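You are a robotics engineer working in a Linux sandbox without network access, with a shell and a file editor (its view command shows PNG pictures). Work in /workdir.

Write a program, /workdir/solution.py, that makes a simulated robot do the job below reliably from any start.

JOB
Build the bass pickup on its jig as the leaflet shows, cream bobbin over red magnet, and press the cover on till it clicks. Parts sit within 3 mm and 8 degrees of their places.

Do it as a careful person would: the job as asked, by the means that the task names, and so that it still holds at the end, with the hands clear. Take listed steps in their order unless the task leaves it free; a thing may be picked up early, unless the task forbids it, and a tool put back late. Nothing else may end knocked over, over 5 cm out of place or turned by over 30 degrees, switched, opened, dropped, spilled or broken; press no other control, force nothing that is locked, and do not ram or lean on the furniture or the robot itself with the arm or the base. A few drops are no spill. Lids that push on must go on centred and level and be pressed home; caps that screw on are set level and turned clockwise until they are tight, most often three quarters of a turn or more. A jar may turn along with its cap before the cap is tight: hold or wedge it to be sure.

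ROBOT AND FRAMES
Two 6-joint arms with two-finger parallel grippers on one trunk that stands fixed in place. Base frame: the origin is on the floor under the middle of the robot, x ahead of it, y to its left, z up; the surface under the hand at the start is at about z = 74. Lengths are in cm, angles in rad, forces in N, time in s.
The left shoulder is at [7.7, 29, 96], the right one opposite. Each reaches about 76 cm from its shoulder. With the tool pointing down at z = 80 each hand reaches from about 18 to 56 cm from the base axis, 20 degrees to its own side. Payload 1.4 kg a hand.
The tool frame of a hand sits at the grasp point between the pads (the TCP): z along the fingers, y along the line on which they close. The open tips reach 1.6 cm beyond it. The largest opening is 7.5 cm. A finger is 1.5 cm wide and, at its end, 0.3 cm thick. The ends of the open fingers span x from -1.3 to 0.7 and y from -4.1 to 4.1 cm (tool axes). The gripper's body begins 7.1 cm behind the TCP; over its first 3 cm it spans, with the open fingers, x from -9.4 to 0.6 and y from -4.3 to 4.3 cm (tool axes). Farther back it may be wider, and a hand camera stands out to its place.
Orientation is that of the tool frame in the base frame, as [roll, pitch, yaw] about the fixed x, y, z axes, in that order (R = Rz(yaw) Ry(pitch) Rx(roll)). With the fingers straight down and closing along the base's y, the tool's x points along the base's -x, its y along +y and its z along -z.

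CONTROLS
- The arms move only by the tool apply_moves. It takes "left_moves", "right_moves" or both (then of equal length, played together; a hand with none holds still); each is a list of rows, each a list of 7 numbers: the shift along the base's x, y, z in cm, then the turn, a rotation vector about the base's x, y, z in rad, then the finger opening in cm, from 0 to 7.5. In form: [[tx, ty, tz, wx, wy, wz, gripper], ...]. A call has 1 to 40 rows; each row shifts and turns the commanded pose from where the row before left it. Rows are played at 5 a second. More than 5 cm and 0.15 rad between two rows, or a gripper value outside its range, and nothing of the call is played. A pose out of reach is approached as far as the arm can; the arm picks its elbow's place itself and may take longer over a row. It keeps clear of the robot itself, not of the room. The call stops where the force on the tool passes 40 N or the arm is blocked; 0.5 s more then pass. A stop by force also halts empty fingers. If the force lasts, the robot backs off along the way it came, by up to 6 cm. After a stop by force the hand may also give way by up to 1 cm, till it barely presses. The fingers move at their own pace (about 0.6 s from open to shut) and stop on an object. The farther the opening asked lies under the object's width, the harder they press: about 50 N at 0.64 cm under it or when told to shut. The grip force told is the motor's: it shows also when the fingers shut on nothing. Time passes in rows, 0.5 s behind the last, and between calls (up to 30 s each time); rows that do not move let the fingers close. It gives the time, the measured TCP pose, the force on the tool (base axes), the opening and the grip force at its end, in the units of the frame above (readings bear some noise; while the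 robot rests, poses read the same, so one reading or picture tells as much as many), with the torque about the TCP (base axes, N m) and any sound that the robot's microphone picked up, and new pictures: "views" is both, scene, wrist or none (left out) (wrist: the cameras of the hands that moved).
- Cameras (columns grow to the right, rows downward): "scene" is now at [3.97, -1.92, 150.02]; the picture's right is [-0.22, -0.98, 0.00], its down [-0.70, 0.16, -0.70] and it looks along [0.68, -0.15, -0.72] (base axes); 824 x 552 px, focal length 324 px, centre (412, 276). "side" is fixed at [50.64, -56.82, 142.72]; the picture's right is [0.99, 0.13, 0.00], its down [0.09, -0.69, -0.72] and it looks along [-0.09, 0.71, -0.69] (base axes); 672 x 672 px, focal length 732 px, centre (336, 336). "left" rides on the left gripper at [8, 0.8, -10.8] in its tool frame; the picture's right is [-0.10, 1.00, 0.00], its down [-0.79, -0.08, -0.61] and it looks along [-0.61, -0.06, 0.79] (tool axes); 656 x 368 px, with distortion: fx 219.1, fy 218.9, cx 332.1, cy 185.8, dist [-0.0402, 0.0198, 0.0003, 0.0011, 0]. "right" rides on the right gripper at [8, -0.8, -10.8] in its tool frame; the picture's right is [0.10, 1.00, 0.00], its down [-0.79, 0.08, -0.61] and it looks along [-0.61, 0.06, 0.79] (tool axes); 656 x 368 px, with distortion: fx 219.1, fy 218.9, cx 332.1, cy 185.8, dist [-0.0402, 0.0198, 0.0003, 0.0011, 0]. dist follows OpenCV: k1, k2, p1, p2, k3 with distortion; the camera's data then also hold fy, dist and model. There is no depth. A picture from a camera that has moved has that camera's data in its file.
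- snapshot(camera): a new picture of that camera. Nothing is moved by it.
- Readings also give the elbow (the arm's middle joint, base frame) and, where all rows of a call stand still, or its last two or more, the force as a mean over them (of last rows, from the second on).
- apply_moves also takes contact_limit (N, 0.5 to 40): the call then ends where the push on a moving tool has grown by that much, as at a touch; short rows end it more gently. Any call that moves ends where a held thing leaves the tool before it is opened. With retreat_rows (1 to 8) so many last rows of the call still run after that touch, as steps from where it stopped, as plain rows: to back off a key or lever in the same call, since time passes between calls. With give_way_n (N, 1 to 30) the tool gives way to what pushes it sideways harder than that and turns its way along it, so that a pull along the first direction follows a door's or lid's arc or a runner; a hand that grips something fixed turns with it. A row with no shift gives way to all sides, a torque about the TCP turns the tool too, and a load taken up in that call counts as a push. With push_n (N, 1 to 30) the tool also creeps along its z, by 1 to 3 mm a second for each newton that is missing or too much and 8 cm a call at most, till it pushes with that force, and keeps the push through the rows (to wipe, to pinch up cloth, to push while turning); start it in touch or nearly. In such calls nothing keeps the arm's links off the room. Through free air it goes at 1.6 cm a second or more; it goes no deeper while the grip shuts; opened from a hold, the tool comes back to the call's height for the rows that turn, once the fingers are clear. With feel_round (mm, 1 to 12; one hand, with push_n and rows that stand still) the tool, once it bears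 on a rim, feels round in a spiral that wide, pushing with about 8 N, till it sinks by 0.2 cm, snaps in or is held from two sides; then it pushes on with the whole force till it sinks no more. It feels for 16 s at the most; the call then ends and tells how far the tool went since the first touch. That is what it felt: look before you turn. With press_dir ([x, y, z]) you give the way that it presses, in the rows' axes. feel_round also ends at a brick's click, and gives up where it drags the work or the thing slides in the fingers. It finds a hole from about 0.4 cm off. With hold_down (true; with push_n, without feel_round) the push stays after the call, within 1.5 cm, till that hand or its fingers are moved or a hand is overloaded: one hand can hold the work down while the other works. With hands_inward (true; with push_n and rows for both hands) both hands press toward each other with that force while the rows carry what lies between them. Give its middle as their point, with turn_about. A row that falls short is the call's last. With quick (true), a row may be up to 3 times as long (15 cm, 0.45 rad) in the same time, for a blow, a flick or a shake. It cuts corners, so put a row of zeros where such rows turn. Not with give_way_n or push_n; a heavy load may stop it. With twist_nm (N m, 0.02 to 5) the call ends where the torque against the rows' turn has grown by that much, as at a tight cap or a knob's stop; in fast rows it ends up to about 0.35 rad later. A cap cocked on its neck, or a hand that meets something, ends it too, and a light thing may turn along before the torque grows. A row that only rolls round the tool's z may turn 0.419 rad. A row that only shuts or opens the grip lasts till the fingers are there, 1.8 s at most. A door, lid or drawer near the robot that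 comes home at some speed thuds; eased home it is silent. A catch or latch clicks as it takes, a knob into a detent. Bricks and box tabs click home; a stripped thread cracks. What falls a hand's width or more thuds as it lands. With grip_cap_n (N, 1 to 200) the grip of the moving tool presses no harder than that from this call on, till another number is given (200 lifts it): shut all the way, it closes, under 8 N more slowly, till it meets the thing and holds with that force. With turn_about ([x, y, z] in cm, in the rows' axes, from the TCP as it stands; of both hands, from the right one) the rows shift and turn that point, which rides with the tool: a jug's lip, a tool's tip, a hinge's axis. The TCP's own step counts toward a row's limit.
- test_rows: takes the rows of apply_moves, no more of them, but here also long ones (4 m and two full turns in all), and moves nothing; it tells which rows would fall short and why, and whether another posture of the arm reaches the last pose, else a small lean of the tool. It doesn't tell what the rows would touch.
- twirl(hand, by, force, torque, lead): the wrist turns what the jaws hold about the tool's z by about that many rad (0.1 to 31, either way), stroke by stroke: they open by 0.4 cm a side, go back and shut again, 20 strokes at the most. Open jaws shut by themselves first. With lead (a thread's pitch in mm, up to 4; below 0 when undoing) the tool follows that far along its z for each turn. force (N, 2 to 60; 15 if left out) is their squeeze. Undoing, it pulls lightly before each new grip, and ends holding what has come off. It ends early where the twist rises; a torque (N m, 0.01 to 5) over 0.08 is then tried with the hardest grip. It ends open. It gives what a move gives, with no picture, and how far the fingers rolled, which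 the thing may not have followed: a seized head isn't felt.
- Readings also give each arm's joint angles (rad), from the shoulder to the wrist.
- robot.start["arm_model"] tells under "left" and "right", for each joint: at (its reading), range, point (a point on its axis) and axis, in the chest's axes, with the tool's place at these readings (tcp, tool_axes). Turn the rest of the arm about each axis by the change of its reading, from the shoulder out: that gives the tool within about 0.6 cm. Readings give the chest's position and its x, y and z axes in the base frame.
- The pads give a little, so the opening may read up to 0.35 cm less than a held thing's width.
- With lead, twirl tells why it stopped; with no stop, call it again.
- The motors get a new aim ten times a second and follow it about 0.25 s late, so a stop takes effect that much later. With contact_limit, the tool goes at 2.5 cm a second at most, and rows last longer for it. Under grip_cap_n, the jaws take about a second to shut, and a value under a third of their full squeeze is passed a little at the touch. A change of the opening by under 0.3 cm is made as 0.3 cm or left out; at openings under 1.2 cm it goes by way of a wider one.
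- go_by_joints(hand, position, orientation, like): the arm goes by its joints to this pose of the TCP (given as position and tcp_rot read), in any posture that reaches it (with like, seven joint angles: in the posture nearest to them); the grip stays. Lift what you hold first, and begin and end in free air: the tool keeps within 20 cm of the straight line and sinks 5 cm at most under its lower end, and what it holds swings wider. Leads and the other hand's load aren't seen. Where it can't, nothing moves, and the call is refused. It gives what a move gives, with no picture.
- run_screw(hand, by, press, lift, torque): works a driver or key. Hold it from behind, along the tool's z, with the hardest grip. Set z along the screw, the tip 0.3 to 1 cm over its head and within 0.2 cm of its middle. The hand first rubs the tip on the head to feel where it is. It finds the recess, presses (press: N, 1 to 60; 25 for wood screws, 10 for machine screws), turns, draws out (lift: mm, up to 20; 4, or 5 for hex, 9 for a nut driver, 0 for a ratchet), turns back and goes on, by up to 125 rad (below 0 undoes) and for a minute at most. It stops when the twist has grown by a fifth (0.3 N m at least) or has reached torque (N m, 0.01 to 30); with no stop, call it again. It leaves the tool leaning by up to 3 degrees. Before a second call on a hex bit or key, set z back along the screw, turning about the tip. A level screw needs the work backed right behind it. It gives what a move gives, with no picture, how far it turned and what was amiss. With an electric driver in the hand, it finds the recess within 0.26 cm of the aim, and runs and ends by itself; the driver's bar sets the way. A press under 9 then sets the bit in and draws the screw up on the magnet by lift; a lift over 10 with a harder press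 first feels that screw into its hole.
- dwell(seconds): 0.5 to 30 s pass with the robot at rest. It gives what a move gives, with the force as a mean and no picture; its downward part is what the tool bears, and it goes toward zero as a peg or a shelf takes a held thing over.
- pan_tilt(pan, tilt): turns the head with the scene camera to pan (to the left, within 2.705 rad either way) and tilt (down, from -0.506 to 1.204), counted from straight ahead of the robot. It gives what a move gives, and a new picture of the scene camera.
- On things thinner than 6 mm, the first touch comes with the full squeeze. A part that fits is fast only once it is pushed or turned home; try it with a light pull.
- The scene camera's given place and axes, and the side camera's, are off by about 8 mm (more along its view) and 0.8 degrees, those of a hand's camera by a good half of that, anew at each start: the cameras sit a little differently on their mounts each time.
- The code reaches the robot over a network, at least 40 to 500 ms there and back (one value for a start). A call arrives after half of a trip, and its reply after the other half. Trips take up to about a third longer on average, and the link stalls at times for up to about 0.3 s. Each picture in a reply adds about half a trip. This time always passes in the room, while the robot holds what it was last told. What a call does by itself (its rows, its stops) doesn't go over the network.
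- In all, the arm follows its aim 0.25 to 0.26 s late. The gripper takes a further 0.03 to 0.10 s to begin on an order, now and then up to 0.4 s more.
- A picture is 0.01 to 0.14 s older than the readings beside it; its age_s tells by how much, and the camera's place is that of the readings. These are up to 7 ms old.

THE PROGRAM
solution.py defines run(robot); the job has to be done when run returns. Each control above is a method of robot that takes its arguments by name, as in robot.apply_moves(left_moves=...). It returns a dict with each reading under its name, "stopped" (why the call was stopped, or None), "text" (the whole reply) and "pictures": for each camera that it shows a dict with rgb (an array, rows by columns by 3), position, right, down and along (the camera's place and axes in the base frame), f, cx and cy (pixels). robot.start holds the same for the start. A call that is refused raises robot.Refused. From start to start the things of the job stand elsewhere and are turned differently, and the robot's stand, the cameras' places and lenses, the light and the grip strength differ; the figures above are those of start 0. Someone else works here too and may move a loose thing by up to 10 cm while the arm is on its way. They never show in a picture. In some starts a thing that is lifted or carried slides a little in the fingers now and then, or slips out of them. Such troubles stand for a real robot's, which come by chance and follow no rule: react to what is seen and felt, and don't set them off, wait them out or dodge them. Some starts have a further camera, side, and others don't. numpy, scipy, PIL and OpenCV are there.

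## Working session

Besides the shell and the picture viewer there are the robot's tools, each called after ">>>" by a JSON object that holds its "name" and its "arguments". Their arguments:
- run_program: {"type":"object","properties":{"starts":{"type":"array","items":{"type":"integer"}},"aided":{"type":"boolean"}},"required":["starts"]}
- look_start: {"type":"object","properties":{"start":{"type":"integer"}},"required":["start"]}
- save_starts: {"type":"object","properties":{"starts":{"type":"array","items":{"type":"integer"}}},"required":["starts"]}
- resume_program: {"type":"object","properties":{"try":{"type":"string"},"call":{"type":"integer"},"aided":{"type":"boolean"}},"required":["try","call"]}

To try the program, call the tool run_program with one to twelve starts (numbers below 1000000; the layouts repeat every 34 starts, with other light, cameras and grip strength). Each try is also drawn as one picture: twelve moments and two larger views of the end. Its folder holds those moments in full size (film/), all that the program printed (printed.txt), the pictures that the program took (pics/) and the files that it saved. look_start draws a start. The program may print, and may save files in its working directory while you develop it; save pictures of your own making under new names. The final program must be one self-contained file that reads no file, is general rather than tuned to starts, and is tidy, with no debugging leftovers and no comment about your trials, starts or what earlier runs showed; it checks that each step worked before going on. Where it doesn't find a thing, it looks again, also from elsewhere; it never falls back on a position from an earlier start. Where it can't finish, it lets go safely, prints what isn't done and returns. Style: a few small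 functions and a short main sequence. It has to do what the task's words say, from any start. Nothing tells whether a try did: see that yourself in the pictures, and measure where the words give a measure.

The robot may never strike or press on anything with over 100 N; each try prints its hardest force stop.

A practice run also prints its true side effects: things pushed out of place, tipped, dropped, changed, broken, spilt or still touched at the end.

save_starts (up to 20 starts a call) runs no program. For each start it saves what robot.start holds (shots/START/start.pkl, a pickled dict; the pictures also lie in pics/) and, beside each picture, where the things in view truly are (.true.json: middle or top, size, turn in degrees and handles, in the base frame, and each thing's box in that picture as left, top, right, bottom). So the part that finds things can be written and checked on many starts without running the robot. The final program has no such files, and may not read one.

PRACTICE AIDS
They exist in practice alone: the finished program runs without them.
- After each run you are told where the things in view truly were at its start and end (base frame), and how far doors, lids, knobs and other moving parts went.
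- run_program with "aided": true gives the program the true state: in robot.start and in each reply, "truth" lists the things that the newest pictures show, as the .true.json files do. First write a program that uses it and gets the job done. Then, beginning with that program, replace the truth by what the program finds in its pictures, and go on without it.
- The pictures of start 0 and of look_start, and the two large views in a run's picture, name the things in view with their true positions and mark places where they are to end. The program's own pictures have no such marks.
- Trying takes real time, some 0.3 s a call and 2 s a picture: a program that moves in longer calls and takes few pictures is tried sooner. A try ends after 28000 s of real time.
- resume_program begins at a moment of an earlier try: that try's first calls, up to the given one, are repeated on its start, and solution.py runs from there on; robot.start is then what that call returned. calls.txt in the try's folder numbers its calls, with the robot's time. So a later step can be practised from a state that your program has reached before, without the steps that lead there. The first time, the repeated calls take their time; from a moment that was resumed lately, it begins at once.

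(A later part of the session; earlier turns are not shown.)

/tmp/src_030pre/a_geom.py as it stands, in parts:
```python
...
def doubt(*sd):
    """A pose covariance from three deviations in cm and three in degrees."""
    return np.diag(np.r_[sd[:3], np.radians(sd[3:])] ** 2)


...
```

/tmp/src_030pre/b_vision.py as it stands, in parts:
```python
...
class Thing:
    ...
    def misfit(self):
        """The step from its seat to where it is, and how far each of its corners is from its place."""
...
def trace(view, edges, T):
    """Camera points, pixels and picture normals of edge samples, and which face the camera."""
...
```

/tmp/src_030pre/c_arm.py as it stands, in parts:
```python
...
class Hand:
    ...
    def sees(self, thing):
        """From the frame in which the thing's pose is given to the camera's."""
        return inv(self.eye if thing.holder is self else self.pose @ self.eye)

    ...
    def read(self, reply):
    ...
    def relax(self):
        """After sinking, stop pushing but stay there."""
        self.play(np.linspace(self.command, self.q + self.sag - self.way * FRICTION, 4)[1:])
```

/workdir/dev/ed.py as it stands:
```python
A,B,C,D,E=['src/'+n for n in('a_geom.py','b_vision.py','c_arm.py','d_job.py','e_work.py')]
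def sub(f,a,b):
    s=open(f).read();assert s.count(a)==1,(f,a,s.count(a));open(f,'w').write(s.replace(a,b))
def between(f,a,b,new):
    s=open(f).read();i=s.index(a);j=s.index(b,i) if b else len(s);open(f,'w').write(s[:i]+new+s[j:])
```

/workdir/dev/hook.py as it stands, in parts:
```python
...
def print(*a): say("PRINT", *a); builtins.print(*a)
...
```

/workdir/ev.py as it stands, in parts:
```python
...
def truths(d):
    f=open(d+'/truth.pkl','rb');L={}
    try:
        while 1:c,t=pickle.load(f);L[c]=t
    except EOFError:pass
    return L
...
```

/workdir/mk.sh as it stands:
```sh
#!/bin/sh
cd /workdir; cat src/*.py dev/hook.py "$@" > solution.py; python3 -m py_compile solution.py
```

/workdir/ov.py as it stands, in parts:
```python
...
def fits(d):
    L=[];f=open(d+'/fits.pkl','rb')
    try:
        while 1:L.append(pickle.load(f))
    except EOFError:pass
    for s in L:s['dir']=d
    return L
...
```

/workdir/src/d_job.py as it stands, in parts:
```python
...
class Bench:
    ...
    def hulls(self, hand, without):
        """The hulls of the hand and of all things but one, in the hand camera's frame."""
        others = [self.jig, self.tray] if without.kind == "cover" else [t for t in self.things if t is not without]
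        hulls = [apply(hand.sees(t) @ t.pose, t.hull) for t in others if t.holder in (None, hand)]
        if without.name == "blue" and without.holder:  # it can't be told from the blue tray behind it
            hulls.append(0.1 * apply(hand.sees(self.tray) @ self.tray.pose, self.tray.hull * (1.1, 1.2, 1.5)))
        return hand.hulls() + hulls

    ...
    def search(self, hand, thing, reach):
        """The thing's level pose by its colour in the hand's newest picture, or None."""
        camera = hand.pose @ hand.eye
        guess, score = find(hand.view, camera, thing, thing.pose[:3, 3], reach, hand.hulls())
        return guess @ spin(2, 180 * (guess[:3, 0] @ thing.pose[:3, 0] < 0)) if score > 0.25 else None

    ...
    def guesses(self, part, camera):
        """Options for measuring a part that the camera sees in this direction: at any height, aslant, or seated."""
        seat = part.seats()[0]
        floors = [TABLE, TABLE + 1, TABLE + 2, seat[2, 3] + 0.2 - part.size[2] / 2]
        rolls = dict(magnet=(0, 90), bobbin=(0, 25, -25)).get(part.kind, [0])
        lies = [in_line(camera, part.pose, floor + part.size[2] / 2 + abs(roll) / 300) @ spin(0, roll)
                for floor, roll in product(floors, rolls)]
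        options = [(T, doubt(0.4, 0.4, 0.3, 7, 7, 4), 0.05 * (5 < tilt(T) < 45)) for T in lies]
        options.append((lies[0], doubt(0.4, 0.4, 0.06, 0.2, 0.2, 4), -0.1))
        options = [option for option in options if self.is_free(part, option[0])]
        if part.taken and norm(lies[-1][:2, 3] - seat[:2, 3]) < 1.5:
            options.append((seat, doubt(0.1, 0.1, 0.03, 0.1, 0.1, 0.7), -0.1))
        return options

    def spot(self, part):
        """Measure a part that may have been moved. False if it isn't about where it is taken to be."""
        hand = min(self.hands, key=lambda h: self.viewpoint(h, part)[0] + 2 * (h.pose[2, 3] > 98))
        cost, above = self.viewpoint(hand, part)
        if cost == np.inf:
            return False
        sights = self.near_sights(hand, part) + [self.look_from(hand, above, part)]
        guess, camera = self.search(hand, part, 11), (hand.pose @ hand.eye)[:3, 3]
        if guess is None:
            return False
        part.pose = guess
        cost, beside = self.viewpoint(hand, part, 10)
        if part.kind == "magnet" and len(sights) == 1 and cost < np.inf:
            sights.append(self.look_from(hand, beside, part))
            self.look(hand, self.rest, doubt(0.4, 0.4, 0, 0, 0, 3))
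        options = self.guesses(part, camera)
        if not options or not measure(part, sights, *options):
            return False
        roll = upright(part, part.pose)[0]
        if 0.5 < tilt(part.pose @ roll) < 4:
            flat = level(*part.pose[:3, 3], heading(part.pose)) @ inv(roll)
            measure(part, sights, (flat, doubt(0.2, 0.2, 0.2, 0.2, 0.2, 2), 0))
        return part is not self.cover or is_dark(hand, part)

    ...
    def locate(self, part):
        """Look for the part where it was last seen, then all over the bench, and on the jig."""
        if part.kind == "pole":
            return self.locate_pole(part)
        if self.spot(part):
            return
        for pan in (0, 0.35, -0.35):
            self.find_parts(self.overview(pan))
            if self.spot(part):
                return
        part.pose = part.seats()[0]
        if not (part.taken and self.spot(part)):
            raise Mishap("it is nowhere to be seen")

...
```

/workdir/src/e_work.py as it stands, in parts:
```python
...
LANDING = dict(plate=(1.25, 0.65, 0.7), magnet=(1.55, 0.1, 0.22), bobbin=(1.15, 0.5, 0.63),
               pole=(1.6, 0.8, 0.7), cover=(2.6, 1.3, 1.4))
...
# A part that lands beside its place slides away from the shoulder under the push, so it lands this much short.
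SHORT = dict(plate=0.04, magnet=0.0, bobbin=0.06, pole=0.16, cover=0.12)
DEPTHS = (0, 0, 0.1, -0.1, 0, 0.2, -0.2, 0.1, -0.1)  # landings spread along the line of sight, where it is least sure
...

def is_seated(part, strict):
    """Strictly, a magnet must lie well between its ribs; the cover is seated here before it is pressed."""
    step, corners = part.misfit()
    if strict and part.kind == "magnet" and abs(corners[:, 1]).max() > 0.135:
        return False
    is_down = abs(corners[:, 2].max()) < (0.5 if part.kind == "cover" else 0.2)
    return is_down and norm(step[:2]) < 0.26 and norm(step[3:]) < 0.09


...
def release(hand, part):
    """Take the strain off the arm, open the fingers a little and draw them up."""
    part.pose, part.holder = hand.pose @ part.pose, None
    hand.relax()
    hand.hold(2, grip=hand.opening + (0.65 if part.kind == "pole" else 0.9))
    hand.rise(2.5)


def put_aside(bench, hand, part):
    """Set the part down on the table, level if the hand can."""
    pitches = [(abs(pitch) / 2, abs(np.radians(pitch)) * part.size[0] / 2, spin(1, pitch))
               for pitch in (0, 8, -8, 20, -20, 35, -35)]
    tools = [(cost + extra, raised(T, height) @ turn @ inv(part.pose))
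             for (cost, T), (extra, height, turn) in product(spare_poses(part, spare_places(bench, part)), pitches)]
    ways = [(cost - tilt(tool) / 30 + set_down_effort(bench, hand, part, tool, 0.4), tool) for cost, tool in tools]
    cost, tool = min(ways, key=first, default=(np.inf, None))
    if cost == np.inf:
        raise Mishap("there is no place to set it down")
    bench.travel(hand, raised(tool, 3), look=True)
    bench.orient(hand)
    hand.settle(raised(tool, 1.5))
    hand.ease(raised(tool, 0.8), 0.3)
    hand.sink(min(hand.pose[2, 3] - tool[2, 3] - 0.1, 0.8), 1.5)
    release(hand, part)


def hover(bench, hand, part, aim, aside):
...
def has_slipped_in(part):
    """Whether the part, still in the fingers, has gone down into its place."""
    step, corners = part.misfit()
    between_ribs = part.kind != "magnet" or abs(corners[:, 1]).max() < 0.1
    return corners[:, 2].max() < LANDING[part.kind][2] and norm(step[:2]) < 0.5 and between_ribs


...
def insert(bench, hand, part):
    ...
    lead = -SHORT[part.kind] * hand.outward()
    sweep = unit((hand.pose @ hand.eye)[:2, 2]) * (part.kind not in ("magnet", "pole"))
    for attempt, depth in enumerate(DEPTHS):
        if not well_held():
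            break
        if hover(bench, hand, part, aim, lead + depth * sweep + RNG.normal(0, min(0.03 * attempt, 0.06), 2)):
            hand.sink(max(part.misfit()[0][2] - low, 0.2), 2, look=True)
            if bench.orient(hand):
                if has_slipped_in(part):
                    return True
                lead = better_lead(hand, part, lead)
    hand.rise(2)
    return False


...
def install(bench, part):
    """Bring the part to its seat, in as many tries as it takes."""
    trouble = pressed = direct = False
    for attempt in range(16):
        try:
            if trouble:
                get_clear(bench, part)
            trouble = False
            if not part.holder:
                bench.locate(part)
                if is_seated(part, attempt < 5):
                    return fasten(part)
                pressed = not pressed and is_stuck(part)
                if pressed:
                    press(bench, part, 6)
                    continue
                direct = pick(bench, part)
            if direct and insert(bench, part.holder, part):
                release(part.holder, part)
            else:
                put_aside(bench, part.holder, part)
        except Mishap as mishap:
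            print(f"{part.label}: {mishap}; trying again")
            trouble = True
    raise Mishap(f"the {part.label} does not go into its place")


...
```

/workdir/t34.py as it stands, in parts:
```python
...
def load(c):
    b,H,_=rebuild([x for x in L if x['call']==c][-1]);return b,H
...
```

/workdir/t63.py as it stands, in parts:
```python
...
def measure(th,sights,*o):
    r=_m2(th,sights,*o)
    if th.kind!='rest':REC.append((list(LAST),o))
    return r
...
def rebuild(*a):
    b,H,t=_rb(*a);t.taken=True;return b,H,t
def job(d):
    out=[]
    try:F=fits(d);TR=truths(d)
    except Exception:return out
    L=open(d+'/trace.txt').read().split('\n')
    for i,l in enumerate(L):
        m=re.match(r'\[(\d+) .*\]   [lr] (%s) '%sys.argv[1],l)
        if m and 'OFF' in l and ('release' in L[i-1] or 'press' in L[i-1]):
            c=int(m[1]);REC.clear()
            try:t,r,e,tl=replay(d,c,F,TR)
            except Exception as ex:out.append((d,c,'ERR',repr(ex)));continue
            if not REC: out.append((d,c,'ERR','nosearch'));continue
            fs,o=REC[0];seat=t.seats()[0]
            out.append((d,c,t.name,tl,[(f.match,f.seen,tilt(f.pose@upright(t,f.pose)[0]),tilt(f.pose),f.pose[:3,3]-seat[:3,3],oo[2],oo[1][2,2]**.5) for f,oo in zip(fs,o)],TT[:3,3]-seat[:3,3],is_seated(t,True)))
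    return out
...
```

```bash
cd /workdir && cat > t67.py <<'E'
import glob,re,numpy as np,pickle
R={(r[0],r[1]):r for r in pickle.load(open('/tmp/mag.pkl','rb'))}
rows=[]
num=lambda s:[float(x) for x in s.split()]
for (d,c),r in R.items():
    L=open(d+'/trace.txt').read().split('\n')
    i=next(i for i,l in enumerate(L) if l.startswith(f'[{c} ') and 'OFF' in l)
    if 'LAND' not in L[i-2]:continue
    to=num(re.search(r'to \[([^\]]*)\]',L[i-2])[1]);rel=[num(x) for x in re.findall(r'\[([^\]s]*)\]',L[i-1].split('release')[1])[:2]]
    rows.append((min(r[3],180-r[3]),d[5:],c,r[2],to[0],to[2],to[5],rel[0][0],rel[0][2],rel[1][0],round(r[4][-1][4][0],2)))
print('tilt run call name x z yaw | dx dz dx2 | after')
for r in sorted(rows,key=lambda r:-abs(r[4]+r[7]))[:22]:print(*r)
for r in rows:
    if r[0]>3:print('T',*r)
A=np.array([r[4:] for r in rows]);print(len(A),A.mean(0).round(3),A.std(0).round(3))
for n in('red','blue'):A=np.array([r[4:] for r in rows if r[3]==n]);print(n,A.mean(0).round(3),A.std(0).round(3))
E
python3 t67.py
```

```text
tilt run call name x z yaw | dx dz dx2 | after
11 023_start47 133 blue 0.06 0.05 -0.15 0.28 0.09 0.4 0.28
11 028_start65 86 red 0.0 0.11 -0.03 0.22 0.18 0.24 0.12
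11 024_start55 126 blue 0.07 0.13 0.14 0.11 0.11 0.1 0.1
0 030_start72 79 red 0.03 0.16 -0.05 0.11 0.07 0.06 -0.05
0 030_start78 78 red 0.09 0.08 -0.06 0.05 0.09 0.13 0.01
10 031_start83 85 red 0.04 0.11 -0.14 0.1 0.03 0.13 0.09
0 028_start66 143 blue 0.03 0.06 -0.11 0.1 0.08 0.08 0.04
0 024_start53 87 red 0.02 0.06 -0.04 0.1 0.04 0.16 0.02
0 031_start80 135 blue 0.07 0.02 -0.1 0.05 0.12 0.04 0.02
0 027_start60 129 blue 0.03 0.09 0.01 0.09 0.09 0.05 0.05
0 027_start61 139 blue 0.06 0.08 -0.06 0.06 0.13 0.05 0.04
0 023_start48 126 blue 0.09 0.12 0.03 0.02 0.06 0.05 -0.03
0 027_start59 125 blue 0.05 0.11 0.03 0.06 0.14 0.06 0.0
0 030_start76 97 red 0.03 0.12 -0.09 0.08 0.09 0.09 -0.03
0 031_start90 118 blue 0.06 0.12 -0.09 0.05 0.08 -0.01 0.04
0 028_start73 119 blue -0.07 -0.03 -0.08 -0.03 0.04 0.01 -0.05
0 031_start89 85 red 0.06 0.1 -0.04 0.04 0.08 -0.09 0.03
0 024_start52 157 blue 0.03 0.09 -0.18 0.06 0.08 0.12 0.02
0 024_start56 137 blue 0.05 0.14 -0.17 0.04 0.07 0.04 0.02
0 027_start56 135 blue -0.0 0.15 -0.3 0.09 0.07 0.09 0.03
0 027_start60 82 red 0.04 0.02 0.21 0.05 0.09 -0.01 0.04
0 027_start64 117 blue 0.06 0.12 0.08 0.03 0.07 -0.03 0.05
T 11 023_start47 133 blue 0.06 0.05 -0.15 0.28 0.09 0.4 0.28
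T 11 024_start55 126 blue 0.07 0.13 0.14 0.11 0.11 0.1 0.1
T 11 028_start65 86 red 0.0 0.11 -0.03 0.22 0.18 0.24 0.12
T 10 028_start65 106 red 0.03 0.02 -0.1 -0.03 0.06 0.02 0.07
T 10 031_start83 85 red 0.04 0.11 -0.14 0.1 0.03 0.13 0.09
109 [0.009 0.068 0.028 0.051 0.069 0.081 0.015] [0.041 0.052 0.151 0.046 0.031 0.072 0.044]
red [0.003 0.059 0.041 0.051 0.06  0.086 0.002] [0.04  0.049 0.152 0.044 0.03  0.069 0.041]
blue [0.014 0.078 0.016 0.052 0.077 0.076 0.028] [0.042 0.052 0.15  0.049 0.028 0.074 0.044]
```

```bash
cd /workdir && python3 - <<'E'
exec(open('dev/ed.py').read())
sub(E,'''def is_seated(part, strict):
    """Strictly, a magnet must lie well between its ribs; the cover is seated here before it is pressed."""
    step, corners = part.misfit()
    if strict and part.kind == "magnet" and abs(corners[:, 1]).max() > 0.135:
        return False
    is_down = abs(corners[:, 2].max()) < (0.5 if part.kind == "cover" else 0.2)
    return is_down and norm(step[:2]) < 0.26 and norm(step[3:]) < 0.09
''','''def is_centred(part, play):
    """A magnet that lies farther aside than that may be riding on one of the plate's ribs."""
    return part.kind != "magnet" or abs(part.misfit()[1][:, 1]).max() < play


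def is_seated(part):
    """Whether the part is in its place; the cover is seated here before it is pressed."""
    step, corners = part.misfit()
    is_down = abs(corners[:, 2].max()) < (0.5 if part.kind == "cover" else 0.2)
    return is_down and norm(step[:2]) < 0.26 and norm(step[3:]) < 0.09
''')
sub(E,'''    between_ribs = part.kind != "magnet" or abs(corners[:, 1]).max() < 0.1
    return corners[:, 2].max() < LANDING[part.kind][2] and norm(step[:2]) < 0.5 and between_ribs
''','''    return corners[:, 2].max() < LANDING[part.kind][2] and norm(step[:2]) < 0.5 and is_centred(part, 0.1)
''')
sub(E,'''                if has_slipped_in(part):
                    return True
''','''                if has_slipped_in(part):
                    hand.relax()
                    if is_centred(part, 0.13):  # the hand shifts a little as it stops pushing
                        return True
''')
sub(E,'''    """Take the strain off the arm, open the fingers a little and draw them up."""
    part.pose, part.holder = hand.pose @ part.pose, None
    hand.relax()
''','''    """Open the fingers a little and draw them up."""
    part.pose, part.holder = hand.pose @ part.pose, None
''')
sub(E,'''0.1, 0.8), 1.5)
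    release(hand, part)
''','''0.1, 0.8), 1.5)
    hand.relax()
    release(hand, part)
''')
sub(E,"if is_seated(part, attempt < 5):","if is_seated(part) and (is_centred(part, 0.135) or attempt >= 5):")
sub(E,"SHORT = dict(plate=0.04, magnet=0.0,","SHORT = dict(plate=0.04, magnet=0.025,")
sub(D,"options.append((seat, doubt(0.1, 0.1, 0.03, 0.1, 0.1, 0.7), -0.1))",'options.append((seat, doubt(0.1, 0.1, 0.03, 0.1, 0.1, 0.7), -0.04 if part.kind == "magnet" else -0.1))')
sub(D,'''    def spot(self, part):
''','''    def spot(self, part, reach=11):
''')
sub(D,'''        guess, camera = self.search(hand, part, 11), (hand.pose @ hand.eye)[:3, 3]
        if guess is None:
            return False
        part.pose = guess
''','''        guess, camera = self.search(hand, part, reach), (hand.pose @ hand.eye)[:3, 3]
        doubtful = guess is None or part.name == "cream"  # shade may hide a colour, and the leaflet is cream too
        part.pose = part.pose if guess is None else guess
''')
sub(D,'''        if not options or not measure(part, sights, *options):
            return False
''','''        if not options or not measure(part, sights, *options) or doubtful and part.match < 0.5:
            return False
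''')
sub(D,"if not (part.taken and self.spot(part)):","if not (part.taken and self.spot(part, 2)):")
E
./mk.sh; sed -i 's/is_seated(t,True)/is_seated(t) and is_centred(t,0.135)/' t63.py; python3 t63.py 'red|blue' /tmp/mag2.pkl; python3 - <<'E'
import pickle
R=pickle.load(open('/tmp/mag2.pkl','rb'))
for r in R:
    tl=min(r[3],180-r[3])
    if (tl>3)==r[6]: print(r[0],r[1],r[2],tl,r[6])
E
cat > t68.py <<'E'
exec(open('t63.py').read().split("def job")[0])
d='runs/031_start88';F=fits(d);TR=truths(d)
x=[x for x in F if x['call']==146][-1];b,H,_=rebuild(x);t=b.parts[3];t.taken=True
x0=[x for x in F if x['call']==144][-1];b0,H0,_=rebuild(x0)
S=[(H0.view,H0.sees(b0.parts[3]),b0.hulls(H0,b0.parts[3])),(H.view,H.sees(t),b.hulls(H,t))]
b.viewpoint=lambda h,p,a=0:(np.inf if a else 0 if h is H else 9,None);b.near_sights=lambda *a:S[:-1];b.look_from=lambda *a:S[-1]
print(b.spot(t),t.match,t.misfit()[0],is_seated(t))
E
python3 t68.py
```

```text
109 []
runs/028_start65 106 red 10 True
True 0.7647363147080279 [-0.04 -0.03  0.02  0.   -0.   -0.  ] True
```

>>> {"name": "run_program", "arguments": {"starts": [83,88,91,92,93,94,95,96,97,98,99,100], "aided": true}}

```text
start 83: the program ran to its end; ended at 972 s after 398 calls; force stops 0; side effects: none; picture: runs/032_start83/film.png
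truly, at the start (base frame, cm): brass base plate middle [44.0, 14.2, 76.0], turned -90.0 degrees; red bar magnet middle [50.4, 18.0, 75.0], turned -98.0 degrees; cream bobbin middle [45.3, 1.1, 74.6], turned -95.0 degrees; blue bar magnet middle [55.1, 14.2, 75.2], turned -90.0 degrees; black bobbin middle [35.0, 1.4, 74.6], turned -58.0 degrees; pole piece middle [48.6, -14.1, 75.5], turned -90.0 degrees; pole piece middle [48.6, -17.9, 75.5], turned -90.0 degrees; pole piece middle [52.2, -14.1, 75.5], turned -90.0 degrees; pole piece middle [52.2, -17.9, 75.5], turned -90.0 degrees; pole piece middle [55.8, -14.1, 75.5], turned -90.0 degrees; pole piece middle [55.8, -17.9, 75.5], turned -90.0 degrees; pole piece middle [59.4, -14.1, 75.5], turned -90.0 degrees; pole piece middle [59.4, -17.9, 75.5], turned -90.0 degrees; bass pickup cover middle [64.5, 5.4, 75.0], turned -76.0 degrees; thumb nut middle [42.1, 48.1, 89.7], turned -90.0 degrees; valve cage middle [42.1, 38.0, 86.0], turned -90.0 degrees
truly, at the end (base frame, cm): brass base plate middle [53.5, -1.0, 76.8], turned -90.0 degrees; red bar magnet middle [52.4, -1.1, 76.5], turned 91.0 degrees; cream bobbin middle [52.3, -1.0, 77.4], turned -90.0 degrees; blue bar magnet middle [54.6, -1.2, 76.5], turned -90.0 degrees; black bobbin middle [54.5, -1.0, 77.4], turned -90.0 degrees; pole piece middle [54.6, -0.1, 77.7], turned -100.0 degrees; pole piece middle [54.5, 1.9, 77.7], turned -93.0 degrees; pole piece middle [54.5, -4.0, 77.7], turned -91.0 degrees; pole piece middle [54.5, -2.0, 77.7], turned -91.0 degrees; pole piece middle [52.3, -0.1, 77.7], turned -91.0 degrees; pole piece middle [52.3, 1.9, 77.7], turned -90.0 degrees; pole piece middle [52.3, -4.0, 77.7], turned -91.0 degrees; pole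 piece middle [52.3, -2.0, 77.7], turned -91.0 degrees; bass pickup cover middle [53.5, -1.0, 77.3], turned -90.0 degrees; thumb nut middle [42.1, 27.9, 89.7], turned -90.0 degrees; valve cage middle [42.1, 38.0, 86.0], turned -90.0 degrees
truly, parts that move: amplifier tone knob turns from -135 (shut) to 135 (open) degrees: -135 at the start, -135 to -135 on the way, -135 at the end
The pickup is built and its cover has clicked.

start 88: the program ran to its end; ended at 1018 s after 410 calls; force stops 0; side effects: none; picture: runs/032_start88/film.png
truly, at the start (base frame, cm): brass base plate middle [44.0, 14.2, 76.0], turned -90.0 degrees; red bar magnet middle [48.4, 14.1, 74.3], turned -93.0 degrees; cream bobbin middle [41.6, -0.4, 74.6], turned -71.0 degrees; blue bar magnet middle [55.0, 14.5, 75.2], turned -88.0 degrees; black bobbin middle [41.9, -17.1, 74.6], turned -58.0 degrees; pole piece middle [48.6, -14.1, 75.5], turned -90.0 degrees; pole piece middle [48.6, -17.9, 75.5], turned -90.0 degrees; pole piece middle [52.2, -14.1, 75.5], turned -90.0 degrees; pole piece middle [52.2, -17.9, 75.5], turned -90.0 degrees; pole piece middle [55.8, -14.1, 75.5], turned -90.0 degrees; pole piece middle [55.8, -17.9, 75.5], turned -90.0 degrees; pole piece middle [59.4, -14.1, 75.5], turned -90.0 degrees; pole piece middle [59.4, -17.9, 75.5], turned -90.0 degrees; bass pickup cover middle [61.3, 19.2, 75.0], turned -83.0 degrees; thumb nut middle [42.1, 48.1, 89.7], turned -90.0 degrees; valve cage middle [42.1, 38.0, 86.0], turned -90.0 degrees
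truly, at the end (base frame, cm): brass base plate middle [53.5, -1.0, 76.8], turned -90.0 degrees; red bar magnet middle [52.4, -1.1, 76.5], turned 90.0 degrees; cream bobbin middle [52.4, -1.0, 77.4], turned -90.0 degrees; blue bar magnet middle [54.6, -1.2, 76.5], turned -90.0 degrees; black bobbin middle [54.6, -1.0, 77.4], turned -90.0 degrees; pole piece middle [54.6, -0.1, 77.7], turned -91.0 degrees; pole piece middle [54.6, 1.9, 77.7], turned -91.0 degrees; pole piece middle [54.6, -3.9, 77.7], turned -91.0 degrees; pole piece middle [54.6, -2.0, 77.7], turned -91.0 degrees; pole piece middle [52.4, -0.1, 77.7], turned -90.0 degrees; pole piece middle [52.4, 1.9, 77.7], turned -91.0 degrees; pole piece middle [52.3, -3.9, 77.7], turned -91.0 degrees; pole piece middle [52.4, -2.0, 77.7], turned -90.0 degrees; bass pickup cover middle [53.5, -1.0, 77.3], turned -90.0 degrees; thumb nut middle [42.1, 27.9, 89.7], turned -90.0 degrees; valve cage middle [42.1, 38.0, 86.0], turned -90.0 degrees
truly, parts that move: amplifier tone knob turns from -135 (shut) to 135 (open) degrees: -135 at the start, -135 to -135 on the way, -135 at the end
The pickup is built and its cover has clicked.

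start 91: the program ran to its end; ended at 1119 s after 401 calls; force stops 0; side effects: none; picture: runs/032_start91/film.png
truly, at the start (base frame, cm): brass base plate middle [44.0, 14.2, 76.0], turned -90.0 degrees; red bar magnet middle [48.7, 13.8, 74.3], turned -90.0 degrees; cream bobbin middle [42.2, 0.3, 74.6], turned -89.0 degrees; blue bar magnet middle [57.2, 16.1, 74.3], turned -88.0 degrees; black bobbin middle [43.1, -18.1, 74.6], turned -94.0 degrees; pole piece middle [48.6, -14.1, 75.5], turned -90.0 degrees; pole piece middle [48.6, -17.9, 75.5], turned -90.0 degrees; pole piece middle [52.2, -14.1, 75.5], turned -90.0 degrees; pole piece middle [52.2, -17.9, 75.5], turned -90.0 degrees; pole piece middle [55.8, -14.1, 75.5], turned -90.0 degrees; pole piece middle [55.8, -17.9, 75.5], turned -90.0 degrees; pole piece middle [59.4, -14.1, 75.5], turned -90.0 degrees; pole piece middle [59.4, -17.9, 75.5], turned -90.0 degrees; bass pickup cover middle [62.8, 3.3, 75.0], turned -81.0 degrees; thumb nut middle [42.1, 27.9, 89.7], turned -90.0 degrees; flannel middle [35.5, -53.4, 76.0], its own corners [[31.9, -41.4, 74.2], [35.3, -52.5, 74.1], [46.6, -61.9, 75.8], [30.9, -51.9, 74.2]], 24% lying open
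truly, at the end (base frame, cm): brass base plate middle [53.5, -1.0, 76.8], turned -90.0 degrees; red bar magnet middle [52.3, -1.1, 76.5], turned 90.0 degrees; cream bobbin middle [52.4, -1.0, 77.4], turned -89.0 degrees; blue bar magnet middle [54.6, -0.9, 76.5], turned -90.0 degrees; black bobbin middle [54.6, -1.0, 77.4], turned -90.0 degrees; pole piece middle [54.6, -0.1, 77.7], turned -90.0 degrees; pole piece middle [54.6, 1.9, 77.7], turned -90.0 degrees; pole piece middle [54.6, -4.0, 77.7], turned -91.0 degrees; pole piece middle [54.6, -2.0, 77.7], turned -90.0 degrees; pole piece middle [52.4, -0.1, 77.7], turned -91.0 degrees; pole piece middle [52.4, 1.9, 77.7], turned -91.0 degrees; pole piece middle [52.4, -4.0, 77.7], turned -90.0 degrees; pole piece middle [52.4, -2.0, 77.7], turned -91.0 degrees; bass pickup cover middle [53.5, -1.0, 77.3], turned -89.0 degrees; thumb nut middle [42.1, 27.9, 89.7], turned -90.0 degrees; valve cage middle [42.1, 38.0, 86.0], turned -90.0 degrees
truly, parts that move: amplifier tone knob turns from -135 (shut) to 135 (open) degrees: -135 at the start, -135 to -135 on the way, -135 at the end
The pickup is built and its cover has clicked.

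start 92: the program ran to its end; ended at 1234 s after 417 calls; force stops 0; side effects: none; picture: runs/032_start92/film.png
truly, at the start (base frame, cm): brass base plate middle [44.0, 14.2, 76.0], turned -90.0 degrees; red bar magnet middle [49.1, 15.8, 74.3], turned -84.0 degrees; cream bobbin middle [40.7, 1.9, 74.6], turned -94.0 degrees; blue bar magnet middle [55.3, 14.5, 75.2], turned -93.0 degrees; black bobbin middle [43.0, -10.8, 74.6], turned -92.0 degrees; pole piece middle [48.6, -14.1, 75.5], turned -90.0 degrees; pole piece middle [48.6, -17.9, 75.5], turned -90.0 degrees; pole piece middle [52.2, -14.1, 75.5], turned -90.0 degrees; pole piece middle [52.2, -17.9, 75.5], turned -90.0 degrees; pole piece middle [55.8, -14.1, 75.5], turned -90.0 degrees; pole piece middle [55.8, -17.9, 75.5], turned -90.0 degrees; pole piece middle [59.4, -14.1, 75.5], turned -90.0 degrees; pole piece middle [59.4, -17.9, 75.5], turned -90.0 degrees; bass pickup cover middle [61.9, 13.7, 75.0], turned -88.0 degrees; thumb nut middle [42.1, 27.9, 89.7], turned -90.0 degrees; flannel middle [35.5, -53.4, 76.0], its own corners [[31.9, -41.4, 74.2], [35.3, -52.5, 74.1], [46.6, -61.9, 75.8], [30.9, -51.9, 74.2]], 24% lying open
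truly, at the end (base frame, cm): brass base plate middle [53.5, -1.0, 76.8], turned -90.0 degrees; red bar magnet middle [52.4, -0.9, 76.5], turned -90.0 degrees; cream bobbin middle [52.3, -1.0, 77.4], turned -90.0 degrees; blue bar magnet middle [54.6, -1.0, 76.5], turned -90.0 degrees; black bobbin middle [54.5, -1.0, 77.4], turned -90.0 degrees; pole piece middle [54.6, -0.1, 77.7], turned -91.0 degrees; pole piece middle [54.6, 1.9, 77.7], turned -90.0 degrees; pole piece middle [54.5, -4.0, 77.7], turned -93.0 degrees; pole piece middle [54.6, -2.0, 77.7], turned -90.0 degrees; pole piece middle [52.4, -0.1, 77.7], turned -90.0 degrees; pole piece middle [52.4, 1.9, 77.7], turned -91.0 degrees; pole piece middle [52.3, -4.0, 77.7], turned -91.0 degrees; pole piece middle [52.4, -2.0, 77.7], turned -90.0 degrees; bass pickup cover middle [53.5, -1.0, 77.3], turned -90.0 degrees; thumb nut middle [42.1, 27.9, 89.7], turned -90.0 degrees; valve cage middle [42.1, 38.0, 86.0], turned -90.0 degrees
truly, parts that move: amplifier tone knob turns from -135 (shut) to 135 (open) degrees: -135 at the start, -135 to -135 on the way, -135 at the end
cover: it is not where it was seen; trying again
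The pickup is built and its cover has clicked.

start 93: the program ran to its end; ended at 1156 s after 460 calls; force stops 0; side effects: none; picture: runs/032_start93/film.png
truly, at the start (base frame, cm): brass base plate middle [44.0, 14.2, 76.0], turned -90.0 degrees; red bar magnet middle [51.0, 13.9, 75.2], turned -88.0 degrees; cream bobbin middle [42.3, 0.2, 74.6], turned -96.0 degrees; blue bar magnet middle [55.1, 14.2, 75.2], turned -90.0 degrees; black bobbin middle [34.9, 0.1, 74.6], turned -120.0 degrees; pole piece middle [48.6, -14.1, 75.5], turned -90.0 degrees; pole piece middle [48.6, -17.9, 75.5], turned -90.0 degrees; pole piece middle [52.2, -14.1, 75.5], turned -90.0 degrees; pole piece middle [52.2, -17.9, 75.5], turned -90.0 degrees; pole piece middle [55.8, -14.1, 75.5], turned -90.0 degrees; pole piece middle [55.8, -17.9, 75.5], turned -90.0 degrees; pole piece middle [59.4, -14.1, 75.5], turned -90.0 degrees; pole piece middle [59.4, -17.9, 75.5], turned -90.0 degrees; bass pickup cover middle [64.9, 8.9, 75.0], turned -117.0 degrees; thumb nut middle [42.1, 27.9, 89.7], turned -90.0 degrees; flannel middle [35.5, -53.4, 76.0], its own corners [[32.0, -41.4, 74.2], [35.3, -52.5, 74.1], [46.6, -61.9, 75.8], [30.9, -51.8, 74.2]], 24% lying open
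truly, at the end (base frame, cm): brass base plate middle [53.5, -1.0, 76.8], turned -90.0 degrees; red bar magnet middle [52.4, -1.0, 76.5], turned -90.0 degrees; cream bobbin middle [52.3, -1.0, 77.4], turned -90.0 degrees; blue bar magnet middle [54.6, -1.0, 76.5], turned -90.0 degrees; black bobbin middle [54.5, -1.0, 77.4], turned -90.0 degrees; pole piece middle [54.5, 0.0, 77.7], turned -90.0 degrees; pole piece middle [54.5, 1.9, 77.7], turned -90.0 degrees; pole piece middle [54.5, -3.9, 77.7], turned -90.0 degrees; pole piece middle [54.5, -2.0, 77.7], turned -91.0 degrees; pole piece middle [52.3, 0.0, 77.7], turned -90.0 degrees; pole piece middle [52.3, 1.9, 77.7], turned -90.0 degrees; pole piece middle [52.4, -3.9, 77.7], turned -91.0 degrees; pole piece middle [52.4, -2.0, 77.7], turned -92.0 degrees; bass pickup cover middle [53.5, -1.0, 77.3], turned -90.0 degrees; thumb nut middle [42.1, 27.9, 89.7], turned -90.0 degrees; valve cage middle [42.1, 38.0, 86.0], turned -90.0 degrees
truly, parts that move: amplifier tone knob turns from -135 (shut) to 135 (open) degrees: -135 at the start, -135 to -135 on the way, -135 at the end
The pickup is built and its cover has clicked.

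start 94: the program ran to its end; ended at 971 s after 392 calls; force stops 0; side effects: none; picture: runs/032_start94/film.png
truly, at the start (base frame, cm): brass base plate middle [44.0, 14.2, 76.0], turned -90.0 degrees; red bar magnet middle [49.4, 14.2, 74.6], turned -90.0 degrees; cream bobbin middle [43.4, 2.5, 74.6], turned -82.0 degrees; blue bar magnet middle [55.7, 14.3, 75.2], turned -78.0 degrees; black bobbin middle [37.6, -12.1, 74.6], turned -109.0 degrees; pole piece middle [48.6, -14.1, 75.5], turned -90.0 degrees; pole piece middle [48.6, -17.9, 75.5], turned -90.0 degrees; pole piece middle [52.2, -14.1, 75.5], turned -90.0 degrees; pole piece middle [52.2, -17.9, 75.5], turned -90.0 degrees; pole piece middle [55.8, -14.1, 75.5], turned -90.0 degrees; pole piece middle [55.8, -17.9, 75.5], turned -90.0 degrees; pole piece middle [59.4, -14.1, 75.5], turned -90.0 degrees; pole piece middle [59.4, -17.9, 75.5], turned -90.0 degrees; bass pickup cover middle [61.5, 13.6, 75.0], turned -86.0 degrees; thumb nut middle [42.1, 48.1, 89.7], turned -90.0 degrees; valve cage middle [42.1, 38.0, 86.0], turned -90.0 degrees
truly, at the end (base frame, cm): brass base plate middle [53.5, -1.0, 76.8], turned -90.0 degrees; red bar magnet middle [52.3, -0.9, 76.5], turned -90.0 degrees; cream bobbin middle [52.4, -1.0, 77.4], turned -90.0 degrees; blue bar magnet middle [54.6, -1.0, 76.5], turned -90.0 degrees; black bobbin middle [54.5, -1.0, 77.4], turned -90.0 degrees; pole piece middle [54.6, -0.1, 77.7], turned -91.0 degrees; pole piece middle [54.6, 1.9, 77.7], turned -91.0 degrees; pole piece middle [54.6, -4.0, 77.7], turned -90.0 degrees; pole piece middle [54.6, -2.0, 77.7], turned -90.0 degrees; pole piece middle [52.4, -0.1, 77.7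], turned -90.0 degrees; pole piece middle [52.3, 1.9, 77.7], turned -97.0 degrees; pole piece middle [52.4, -4.0, 77.7], turned -90.0 degrees; pole piece middle [52.4, -2.0, 77.7], turned -90.0 degrees; bass pickup cover middle [53.5, -1.0, 77.3], turned -90.0 degrees; thumb nut middle [42.1, 27.9, 89.7], turned -90.0 degrees; valve cage middle [42.1, 38.0, 86.0], turned -90.0 degrees
truly, parts that move: amplifier tone knob turns from -135 (shut) to 135 (open) degrees: -135 at the start, -135 to -135 on the way, -135 at the end
The pickup is built and its cover has clicked.

start 95: the program ran to its end; ended at 1151 s after 424 calls; force stops 0; side effects: none; picture: runs/032_start95/film.png
truly, at the start (base frame, cm): brass base plate middle [44.0, 14.2, 76.0], turned -90.0 degrees; red bar magnet middle [49.6, 18.5, 74.3], turned -91.0 degrees; cream bobbin middle [38.1, 1.7, 74.6], turned -107.0 degrees; blue bar magnet middle [55.1, 14.2, 75.2], turned -90.0 degrees; black bobbin middle [45.0, -2.9, 74.6], turned -101.0 degrees; pole piece middle [48.6, -14.1, 75.5], turned -90.0 degrees; pole piece middle [48.6, -17.9, 75.5], turned -90.0 degrees; pole piece middle [52.2, -14.1, 75.5], turned -90.0 degrees; pole piece middle [52.2, -17.9, 75.5], turned -90.0 degrees; pole piece middle [55.8, -14.1, 75.5], turned -104.0 degrees; pole piece middle [55.8, -17.9, 75.5], turned -90.0 degrees; pole piece middle [59.4, -14.1, 75.5], turned -90.0 degrees; pole piece middle [59.4, -17.9, 75.5], turned -90.0 degrees; bass pickup cover middle [64.1, 9.6, 75.0], turned -91.0 degrees; thumb nut middle [42.1, 48.1, 89.7], turned -90.0 degrees; valve cage middle [42.1, 38.0, 86.0], turned -90.0 degrees
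truly, at the end (base frame, cm): brass base plate middle [53.5, -1.0, 76.8], turned -90.0 degrees; red bar magnet middle [52.3, -1.1, 76.5], turned 90.0 degrees; cream bobbin middle [52.4, -1.0, 77.4], turned -90.0 degrees; blue bar magnet middle [54.6, -1.0, 76.5], turned -90.0 degrees; black bobbin middle [54.5, -1.0, 77.4], turned -90.0 degrees; pole piece middle [54.5, 0.0, 77.7], turned -90.0 degrees; pole piece middle [54.5, 1.9, 77.7], turned -90.0 degrees; pole piece middle [54.5, -3.9, 77.7], turned -91.0 degrees; pole piece middle [54.5, -2.0, 77.7], turned -91.0 degrees; pole piece middle [52.3, -0.1, 77.7], turned -104.0 degrees; pole piece middle [52.3, 1.9, 77.7], turned -90.0 degrees; pole piece middle [52.4, -3.9, 77.7], turned -89.0 degrees; pole piece middle [52.4, -2.0, 77.7], turned -90.0 degrees; bass pickup cover middle [53.5, -1.0, 77.3], turned -90.0 degrees; thumb nut middle [42.1, 27.9, 89.7], turned -90.0 degrees; valve cage middle [42.1, 38.0, 86.0], turned -90.0 degrees
truly, parts that move: amplifier tone knob turns from -135 (shut) to 135 (open) degrees: -135 at the start, -135 to -135 on the way, -135 at the end
The pickup is built and its cover has clicked.

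start 96: the program ran to its end; ended at 305 s after 96 calls; force stops 0; side effects: hb magnet blue is still touched; picture: runs/032_start96/film.png
truly, at the start (base frame, cm): brass base plate middle [44.0, 14.2, 76.0], turned -90.0 degrees; red bar magnet middle [49.1, 13.9, 74.6], turned -87.0 degrees; cream bobbin middle [38.3, 1.6, 74.6], turned -102.0 degrees; blue bar magnet middle [56.1, 18.3, 74.6], turned -63.0 degrees; black bobbin middle [42.4, -10.0, 74.6], turned -96.0 degrees; pole piece middle [48.6, -14.1, 75.5], turned -90.0 degrees; pole piece middle [48.6, -17.9, 75.5], turned -90.0 degrees; pole piece middle [52.2, -14.1, 75.5], turned -90.0 degrees; pole piece middle [52.2, -17.9, 75.5], turned -90.0 degrees; pole piece middle [55.8, -14.1, 75.5], turned -90.0 degrees; pole piece middle [55.8, -17.9, 75.5], turned -90.0 degrees; pole piece middle [59.4, -14.1, 75.5], turned -90.0 degrees; pole piece middle [59.4, -17.9, 75.5], turned -90.0 degrees; bass pickup cover middle [62.0, 13.8, 75.0], turned -90.0 degrees; thumb nut middle [42.1, 27.9, 89.7], turned -90.0 degrees; flannel middle [35.5, -53.4, 76.0], its own corners [[31.9, -41.4, 74.2], [35.3, -52.5, 74.1], [46.6, -61.9, 75.8], [30.9, -51.9, 74.2]], 24% lying open
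truly, at the end (base frame, cm): brass base plate middle [53.5, -1.0, 76.8], turned -90.0 degrees; red bar magnet middle [52.5, -1.0, 76.5], turned -90.0 degrees; cream bobbin middle [38.3, 1.6, 74.6], turned -102.0 degrees; blue bar magnet middle [23.3, 33.8, 100.4], turned 2.0 degrees; black bobbin middle [42.4, -10.0, 74.6], turned -96.0 degrees; pole piece middle [48.6, -14.1, 75.5], turned -90.0 degrees; pole piece middle [48.6, -17.9, 75.5], turned -90.0 degrees; pole piece middle [52.2, -14.1, 75.5], turned -90.0 degrees; pole piece middle [52.2, -17.9, 75.5], turned -90.0 degrees; pole piece middle [55.8, -14.1, 75.5], turned -90.0 degrees; pole piece middle [55.8, -17.9, 75.5], turned -90.0 degrees; pole piece middle [59.4, -14.1, 75.5], turned -90.0 degrees; pole piece middle [59.4, -17.9, 75.5], turned -90.0 degrees; bass pickup cover middle [62.0, 13.8, 75.0], turned -90.0 degrees; thumb nut middle [42.1, 27.9, 89.7], turned -90.0 degrees; valve cage middle [42.1, 38.0, 86.0], turned -90.0 degrees
truly, parts that move: amplifier tone knob turns from -135 (shut) to 135 (open) degrees: -135 at the start, -135 to -135 on the way, -135 at the end
blue magnet: there is no place to set it down; trying again
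blue magnet: there is no place to set it down; trying again
blue magnet: there is no place to set it down; trying again
blue magnet: there is no place to set it down; trying again
blue magnet: there is no place to set it down; trying again
blue magnet: there is no place to set it down; trying again
blue magnet: there is no place to set it down; trying again
blue magnet: there is no place to set it down; trying again
blue magnet: there is no place to set it down; trying again
blue magnet: there is no place to set it down; trying again
blue magnet: there is no place to set it down; trying again
blue magnet: there is no place to set it down; trying again
blue magnet: there is no place to set it down; trying again
blue magnet: there is no place to set it down; trying again
blue magnet: there is no place to set it down; trying again
blue magnet: there is no place to set it down; trying again
Not done: the blue magnet does not go into its place. Not in place: blue magnet, cream bobbin, black bobbin, pole, pole, pole, pole, pole, pole, pole, pole, cover

start 97: the program ran to its end; ended at 1205 s after 428 calls; force stops 0; side effects: none; picture: runs/032_start97/film.png
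truly, at the start (base frame, cm): brass base plate middle [44.0, 14.2, 76.0], turned -90.0 degrees; red bar magnet middle [49.1, 15.7, 74.3], turned -84.0 degrees; cream bobbin middle [38.2, -2.4, 74.6], turned -100.0 degrees; blue bar magnet middle [57.6, 14.2, 74.3], turned -88.0 degrees; black bobbin middle [39.4, -13.3, 74.6], turned -82.0 degrees; pole piece middle [48.6, -14.1, 75.5], turned -90.0 degrees; pole piece middle [48.6, -17.9, 75.5], turned -90.0 degrees; pole piece middle [52.2, -14.1, 75.5], turned -90.0 degrees; pole piece middle [52.2, -17.9, 75.5], turned -90.0 degrees; pole piece middle [55.8, -14.1, 75.5], turned -90.0 degrees; pole piece middle [55.8, -17.9, 75.5], turned -90.0 degrees; pole piece middle [59.4, -14.1, 75.5], turned -90.0 degrees; pole piece middle [59.4, -17.9, 75.5], turned -90.0 degrees; bass pickup cover middle [61.8, 12.0, 75.0], turned -103.0 degrees; thumb nut middle [42.1, 27.9, 89.7], turned -90.0 degrees; flannel middle [35.5, -53.4, 76.0], its own corners [[32.0, -41.4, 74.2], [35.3, -52.5, 74.1], [46.6, -61.9, 75.8], [30.9, -51.8, 74.2]], 24% lying open
truly, at the end (base frame, cm): brass base plate middle [53.5, -1.0, 76.8], turned -90.0 degrees; red bar magnet middle [52.3, -0.9, 76.5], turned -90.0 degrees; cream bobbin middle [52.4, -1.0, 77.4], turned -90.0 degrees; blue bar magnet middle [54.6, -0.9, 76.5], turned -90.0 degrees; black bobbin middle [54.6, -1.0, 77.4], turned -90.0 degrees; pole piece middle [54.6, 0.0, 77.7], turned -91.0 degrees; pole piece middle [54.6, 1.9, 77.7], turned -90.0 degrees; pole piece middle [54.6, -3.9, 77.7], turned -90.0 degrees; pole piece middle [54.6, -2.0, 77.7], turned -90.0 degrees; pole piece middle [52.4, 0.0, 77.7], turned -90.0 degrees; pole piece middle [52.4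, 1.9, 77.7], turned -90.0 degrees; pole piece middle [52.4, -3.9, 77.7], turned -90.0 degrees; pole piece middle [52.4, -2.0, 77.7], turned -90.0 degrees; bass pickup cover middle [53.5, -1.0, 77.3], turned -90.0 degrees; thumb nut middle [42.1, 27.9, 89.7], turned -90.0 degrees; valve cage middle [42.1, 38.0, 86.0], turned -90.0 degrees
truly, parts that move: amplifier tone knob turns from -135 (shut) to 135 (open) degrees: -135 at the start, -135 to -135 on the way, -135 at the end
The pickup is built and its cover has clicked.

start 98: the program ran to its end; ended at 1102 s after 406 calls; force stops 0; side effects: none; picture: runs/032_start98/film.png
truly, at the start (base frame, cm): brass base plate middle [44.0, 14.2, 76.0], turned -90.0 degrees; red bar magnet middle [44.3, 3.4, 74.3], turned -82.0 degrees; cream bobbin middle [38.0, 0.7, 74.6], turned -81.0 degrees; blue bar magnet middle [49.0, 18.6, 74.3], turned -91.0 degrees; black bobbin middle [37.5, -9.7, 74.6], turned -53.0 degrees; pole piece middle [48.6, -14.1, 75.5], turned -86.0 degrees; pole piece middle [48.6, -17.9, 75.5], turned -90.0 degrees; pole piece middle [52.2, -14.1, 75.5], turned -90.0 degrees; pole piece middle [52.2, -17.9, 75.5], turned -90.0 degrees; pole piece middle [55.8, -14.1, 75.5], turned -90.0 degrees; pole piece middle [55.8, -17.9, 75.5], turned -90.0 degrees; pole piece middle [59.4, -14.1, 75.5], turned -90.0 degrees; pole piece middle [59.4, -17.9, 75.5], turned -90.0 degrees; bass pickup cover middle [66.9, 15.9, 75.0], turned -59.0 degrees; thumb nut middle [42.1, 27.9, 89.7], turned -90.0 degrees; rectifier valve middle [42.1, 32.0, 82.6], turned -90.0 degrees
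truly, at the end (base frame, cm): brass base plate middle [53.5, -1.0, 76.8], turned -90.0 degrees; red bar magnet middle [52.4, -1.1, 76.5], turned -90.0 degrees; cream bobbin middle [52.4, -1.0, 77.4], turned -90.0 degrees; blue bar magnet middle [54.6, -1.1, 76.5], turned 90.0 degrees; black bobbin middle [54.5, -1.0, 77.4], turned 90.0 degrees; pole piece middle [54.6, -0.1, 77.7], turned -85.0 degrees; pole piece middle [54.6, 1.9, 77.7], turned -90.0 degrees; pole piece middle [54.5, -3.9, 77.7], turned -92.0 degrees; pole piece middle [54.6, -2.0, 77.7], turned -91.0 degrees; pole piece middle [52.4, -0.1, 77.7], turned -91.0 degrees; pole piece middle [52.4, 1.9, 77.7], turned -90.0 degrees; pole piece middle [52.4, -4.0, 77.7], turned -90.0 degrees; pole piece middle [52.4, -2.0, 77.7], turned -90.0 degrees; bass pickup cover middle [53.5, -1.0, 77.3], turned -90.0 degrees; thumb nut middle [42.1, 27.9, 89.7], turned -90.0 degrees; valve cage middle [42.1, 38.0, 86.0], turned -90.0 degrees
truly, parts that move: amplifier tone knob turns from -135 (shut) to 135 (open) degrees: -135 at the start, -135 to -135 on the way, -135 at the end
The pickup is built and its cover has clicked.

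start 99: the program ran to its end; ended at 1070 s after 423 calls; force stops 0; side effects: none; picture: runs/032_start99/film.png
truly, at the start (base frame, cm): brass base plate middle [44.0, 14.2, 76.0], turned -90.0 degrees; red bar magnet middle [49.3, 16.3, 74.3], turned -98.0 degrees; cream bobbin middle [42.1, -0.8, 74.6], turned -122.0 degrees; blue bar magnet middle [56.8, 16.3, 74.3], turned -93.0 degrees; black bobbin middle [43.1, -16.7, 74.6], turned -95.0 degrees; pole piece middle [48.6, -14.1, 75.5], turned -90.0 degrees; pole piece middle [48.6, -17.9, 75.5], turned -90.0 degrees; pole piece middle [52.2, -14.1, 75.5], turned -90.0 degrees; pole piece middle [52.2, -17.9, 75.5], turned -90.0 degrees; pole piece middle [55.8, -14.1, 75.5], turned -90.0 degrees; pole piece middle [55.8, -17.9, 75.5], turned -90.0 degrees; pole piece middle [59.4, -14.1, 75.5], turned -90.0 degrees; pole piece middle [59.4, -17.9, 75.5], turned -90.0 degrees; bass pickup cover middle [67.5, 14.1, 75.0], turned -101.0 degrees; thumb nut middle [42.1, 27.9, 89.7], turned -90.0 degrees; rectifier valve middle [42.1, 32.0, 82.6], turned -90.0 degrees
truly, at the end (base frame, cm): brass base plate middle [53.5, -1.0, 76.8], turned -90.0 degrees; red bar magnet middle [52.4, -1.0, 76.5], turned 90.0 degrees; cream bobbin middle [52.4, -1.0, 77.4], turned -90.0 degrees; blue bar magnet middle [54.6, -0.9, 76.5], turned -90.0 degrees; black bobbin middle [54.5, -1.0, 77.4], turned -90.0 degrees; pole piece middle [54.6, 0.0, 77.7], turned -89.0 degrees; pole piece middle [54.6, 2.0, 77.7], turned -90.0 degrees; pole piece middle [54.6, -3.9, 77.7], turned -90.0 degrees; pole piece middle [54.6, -1.9, 77.7], turned -90.0 degrees; pole piece middle [52.4, 0.0,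 77.7], turned -89.0 degrees; pole piece middle [52.4, 1.9, 77.7], turned -90.0 degrees; pole piece middle [52.4, -3.9, 77.7], turned -89.0 degrees; pole piece middle [52.4, -2.0, 77.7], turned -90.0 degrees; bass pickup cover middle [53.5, -1.0, 77.3], turned -90.0 degrees; thumb nut middle [42.1, 27.9, 89.7], turned -90.0 degrees; valve cage middle [42.1, 38.0, 86.0], turned -90.0 degrees
truly, parts that move: amplifier tone knob turns from -135 (shut) to 135 (open) degrees: -135 at the start, -135 to -135 on the way, -135 at the end
The pickup is built and its cover has clicked.

start 100: the program ran to its end; ended at 981 s after 397 calls; force stops 0; side effects: none; picture: runs/032_start100/film.png
truly, at the start (base frame, cm): brass base plate middle [44.0, 14.2, 76.0], turned -90.0 degrees; red bar magnet middle [50.0, 14.9, 75.0], turned -103.0 degrees; cream bobbin middle [37.9, -1.2, 74.6], turned -74.0 degrees; blue bar magnet middle [55.1, 14.2, 75.2], turned -90.0 degrees; black bobbin middle [45.0, -10.1, 74.6], turned -94.0 degrees; pole piece middle [48.6, -14.1, 75.5], turned -90.0 degrees; pole piece middle [48.6, -17.9, 75.5], turned -90.0 degrees; pole piece middle [52.2, -14.1, 75.5], turned -90.0 degrees; pole piece middle [52.2, -17.9, 75.5], turned -90.0 degrees; pole piece middle [55.8, -14.1, 75.5], turned -90.0 degrees; pole piece middle [55.8, -17.9, 75.5], turned -90.0 degrees; pole piece middle [59.4, -14.1, 75.5], turned -90.0 degrees; pole piece middle [59.4, -17.9, 75.5], turned -90.0 degrees; bass pickup cover middle [62.2, 18.1, 75.0], turned -102.0 degrees; thumb nut middle [42.1, 27.9, 89.7], turned -90.0 degrees; flannel middle [35.5, -53.4, 76.0], its own corners [[31.9, -41.4, 74.2], [35.3, -52.5, 74.1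], [46.6, -61.9, 75.8], [30.9, -51.9, 74.2]], 24% lying open
truly, at the end (base frame, cm): brass base plate middle [53.5, -1.0, 76.8], turned -90.0 degrees; red bar magnet middle [52.4, -1.1, 76.5], turned 90.0 degrees; cream bobbin middle [52.4, -1.0, 77.4], turned -90.0 degrees; blue bar magnet middle [54.6, -1.0, 76.5], turned -89.0 degrees; black bobbin middle [54.5, -1.0, 77.4], turned -90.0 degrees; pole piece middle [54.6, 0.0, 77.7], turned -91.0 degrees; pole piece middle [54.6, 1.9, 77.7], turned -91.0 degrees; pole piece middle [54.6, -3.9, 77.7], turned -90.0 degrees; pole piece middle [54.6, -2.0, 77.7], turned -90.0 degrees; pole piece middle [52.4, 0.0, 77.7], turned -90.0 degrees; pole piece middle [52.4, 1.9, 77.7], turned -90.0 degrees; pole piece middle [52.4, -3.9, 77.7], turned -91.0 degrees; pole piece middle [52.4, -2.0, 77.7], turned -90.0 degrees; bass pickup cover middle [53.5, -1.0, 77.3], turned -90.0 degrees; thumb nut middle [42.1, 27.9, 89.7], turned -90.0 degrees; valve cage middle [42.1, 38.0, 86.0], turned -90.0 degrees
truly, parts that move: amplifier tone knob turns from -135 (shut) to 135 (open) degrees: -135 at the start, -135 to -135 on the way, -135 at the end
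The pickup is built and its cover has clicked.
```

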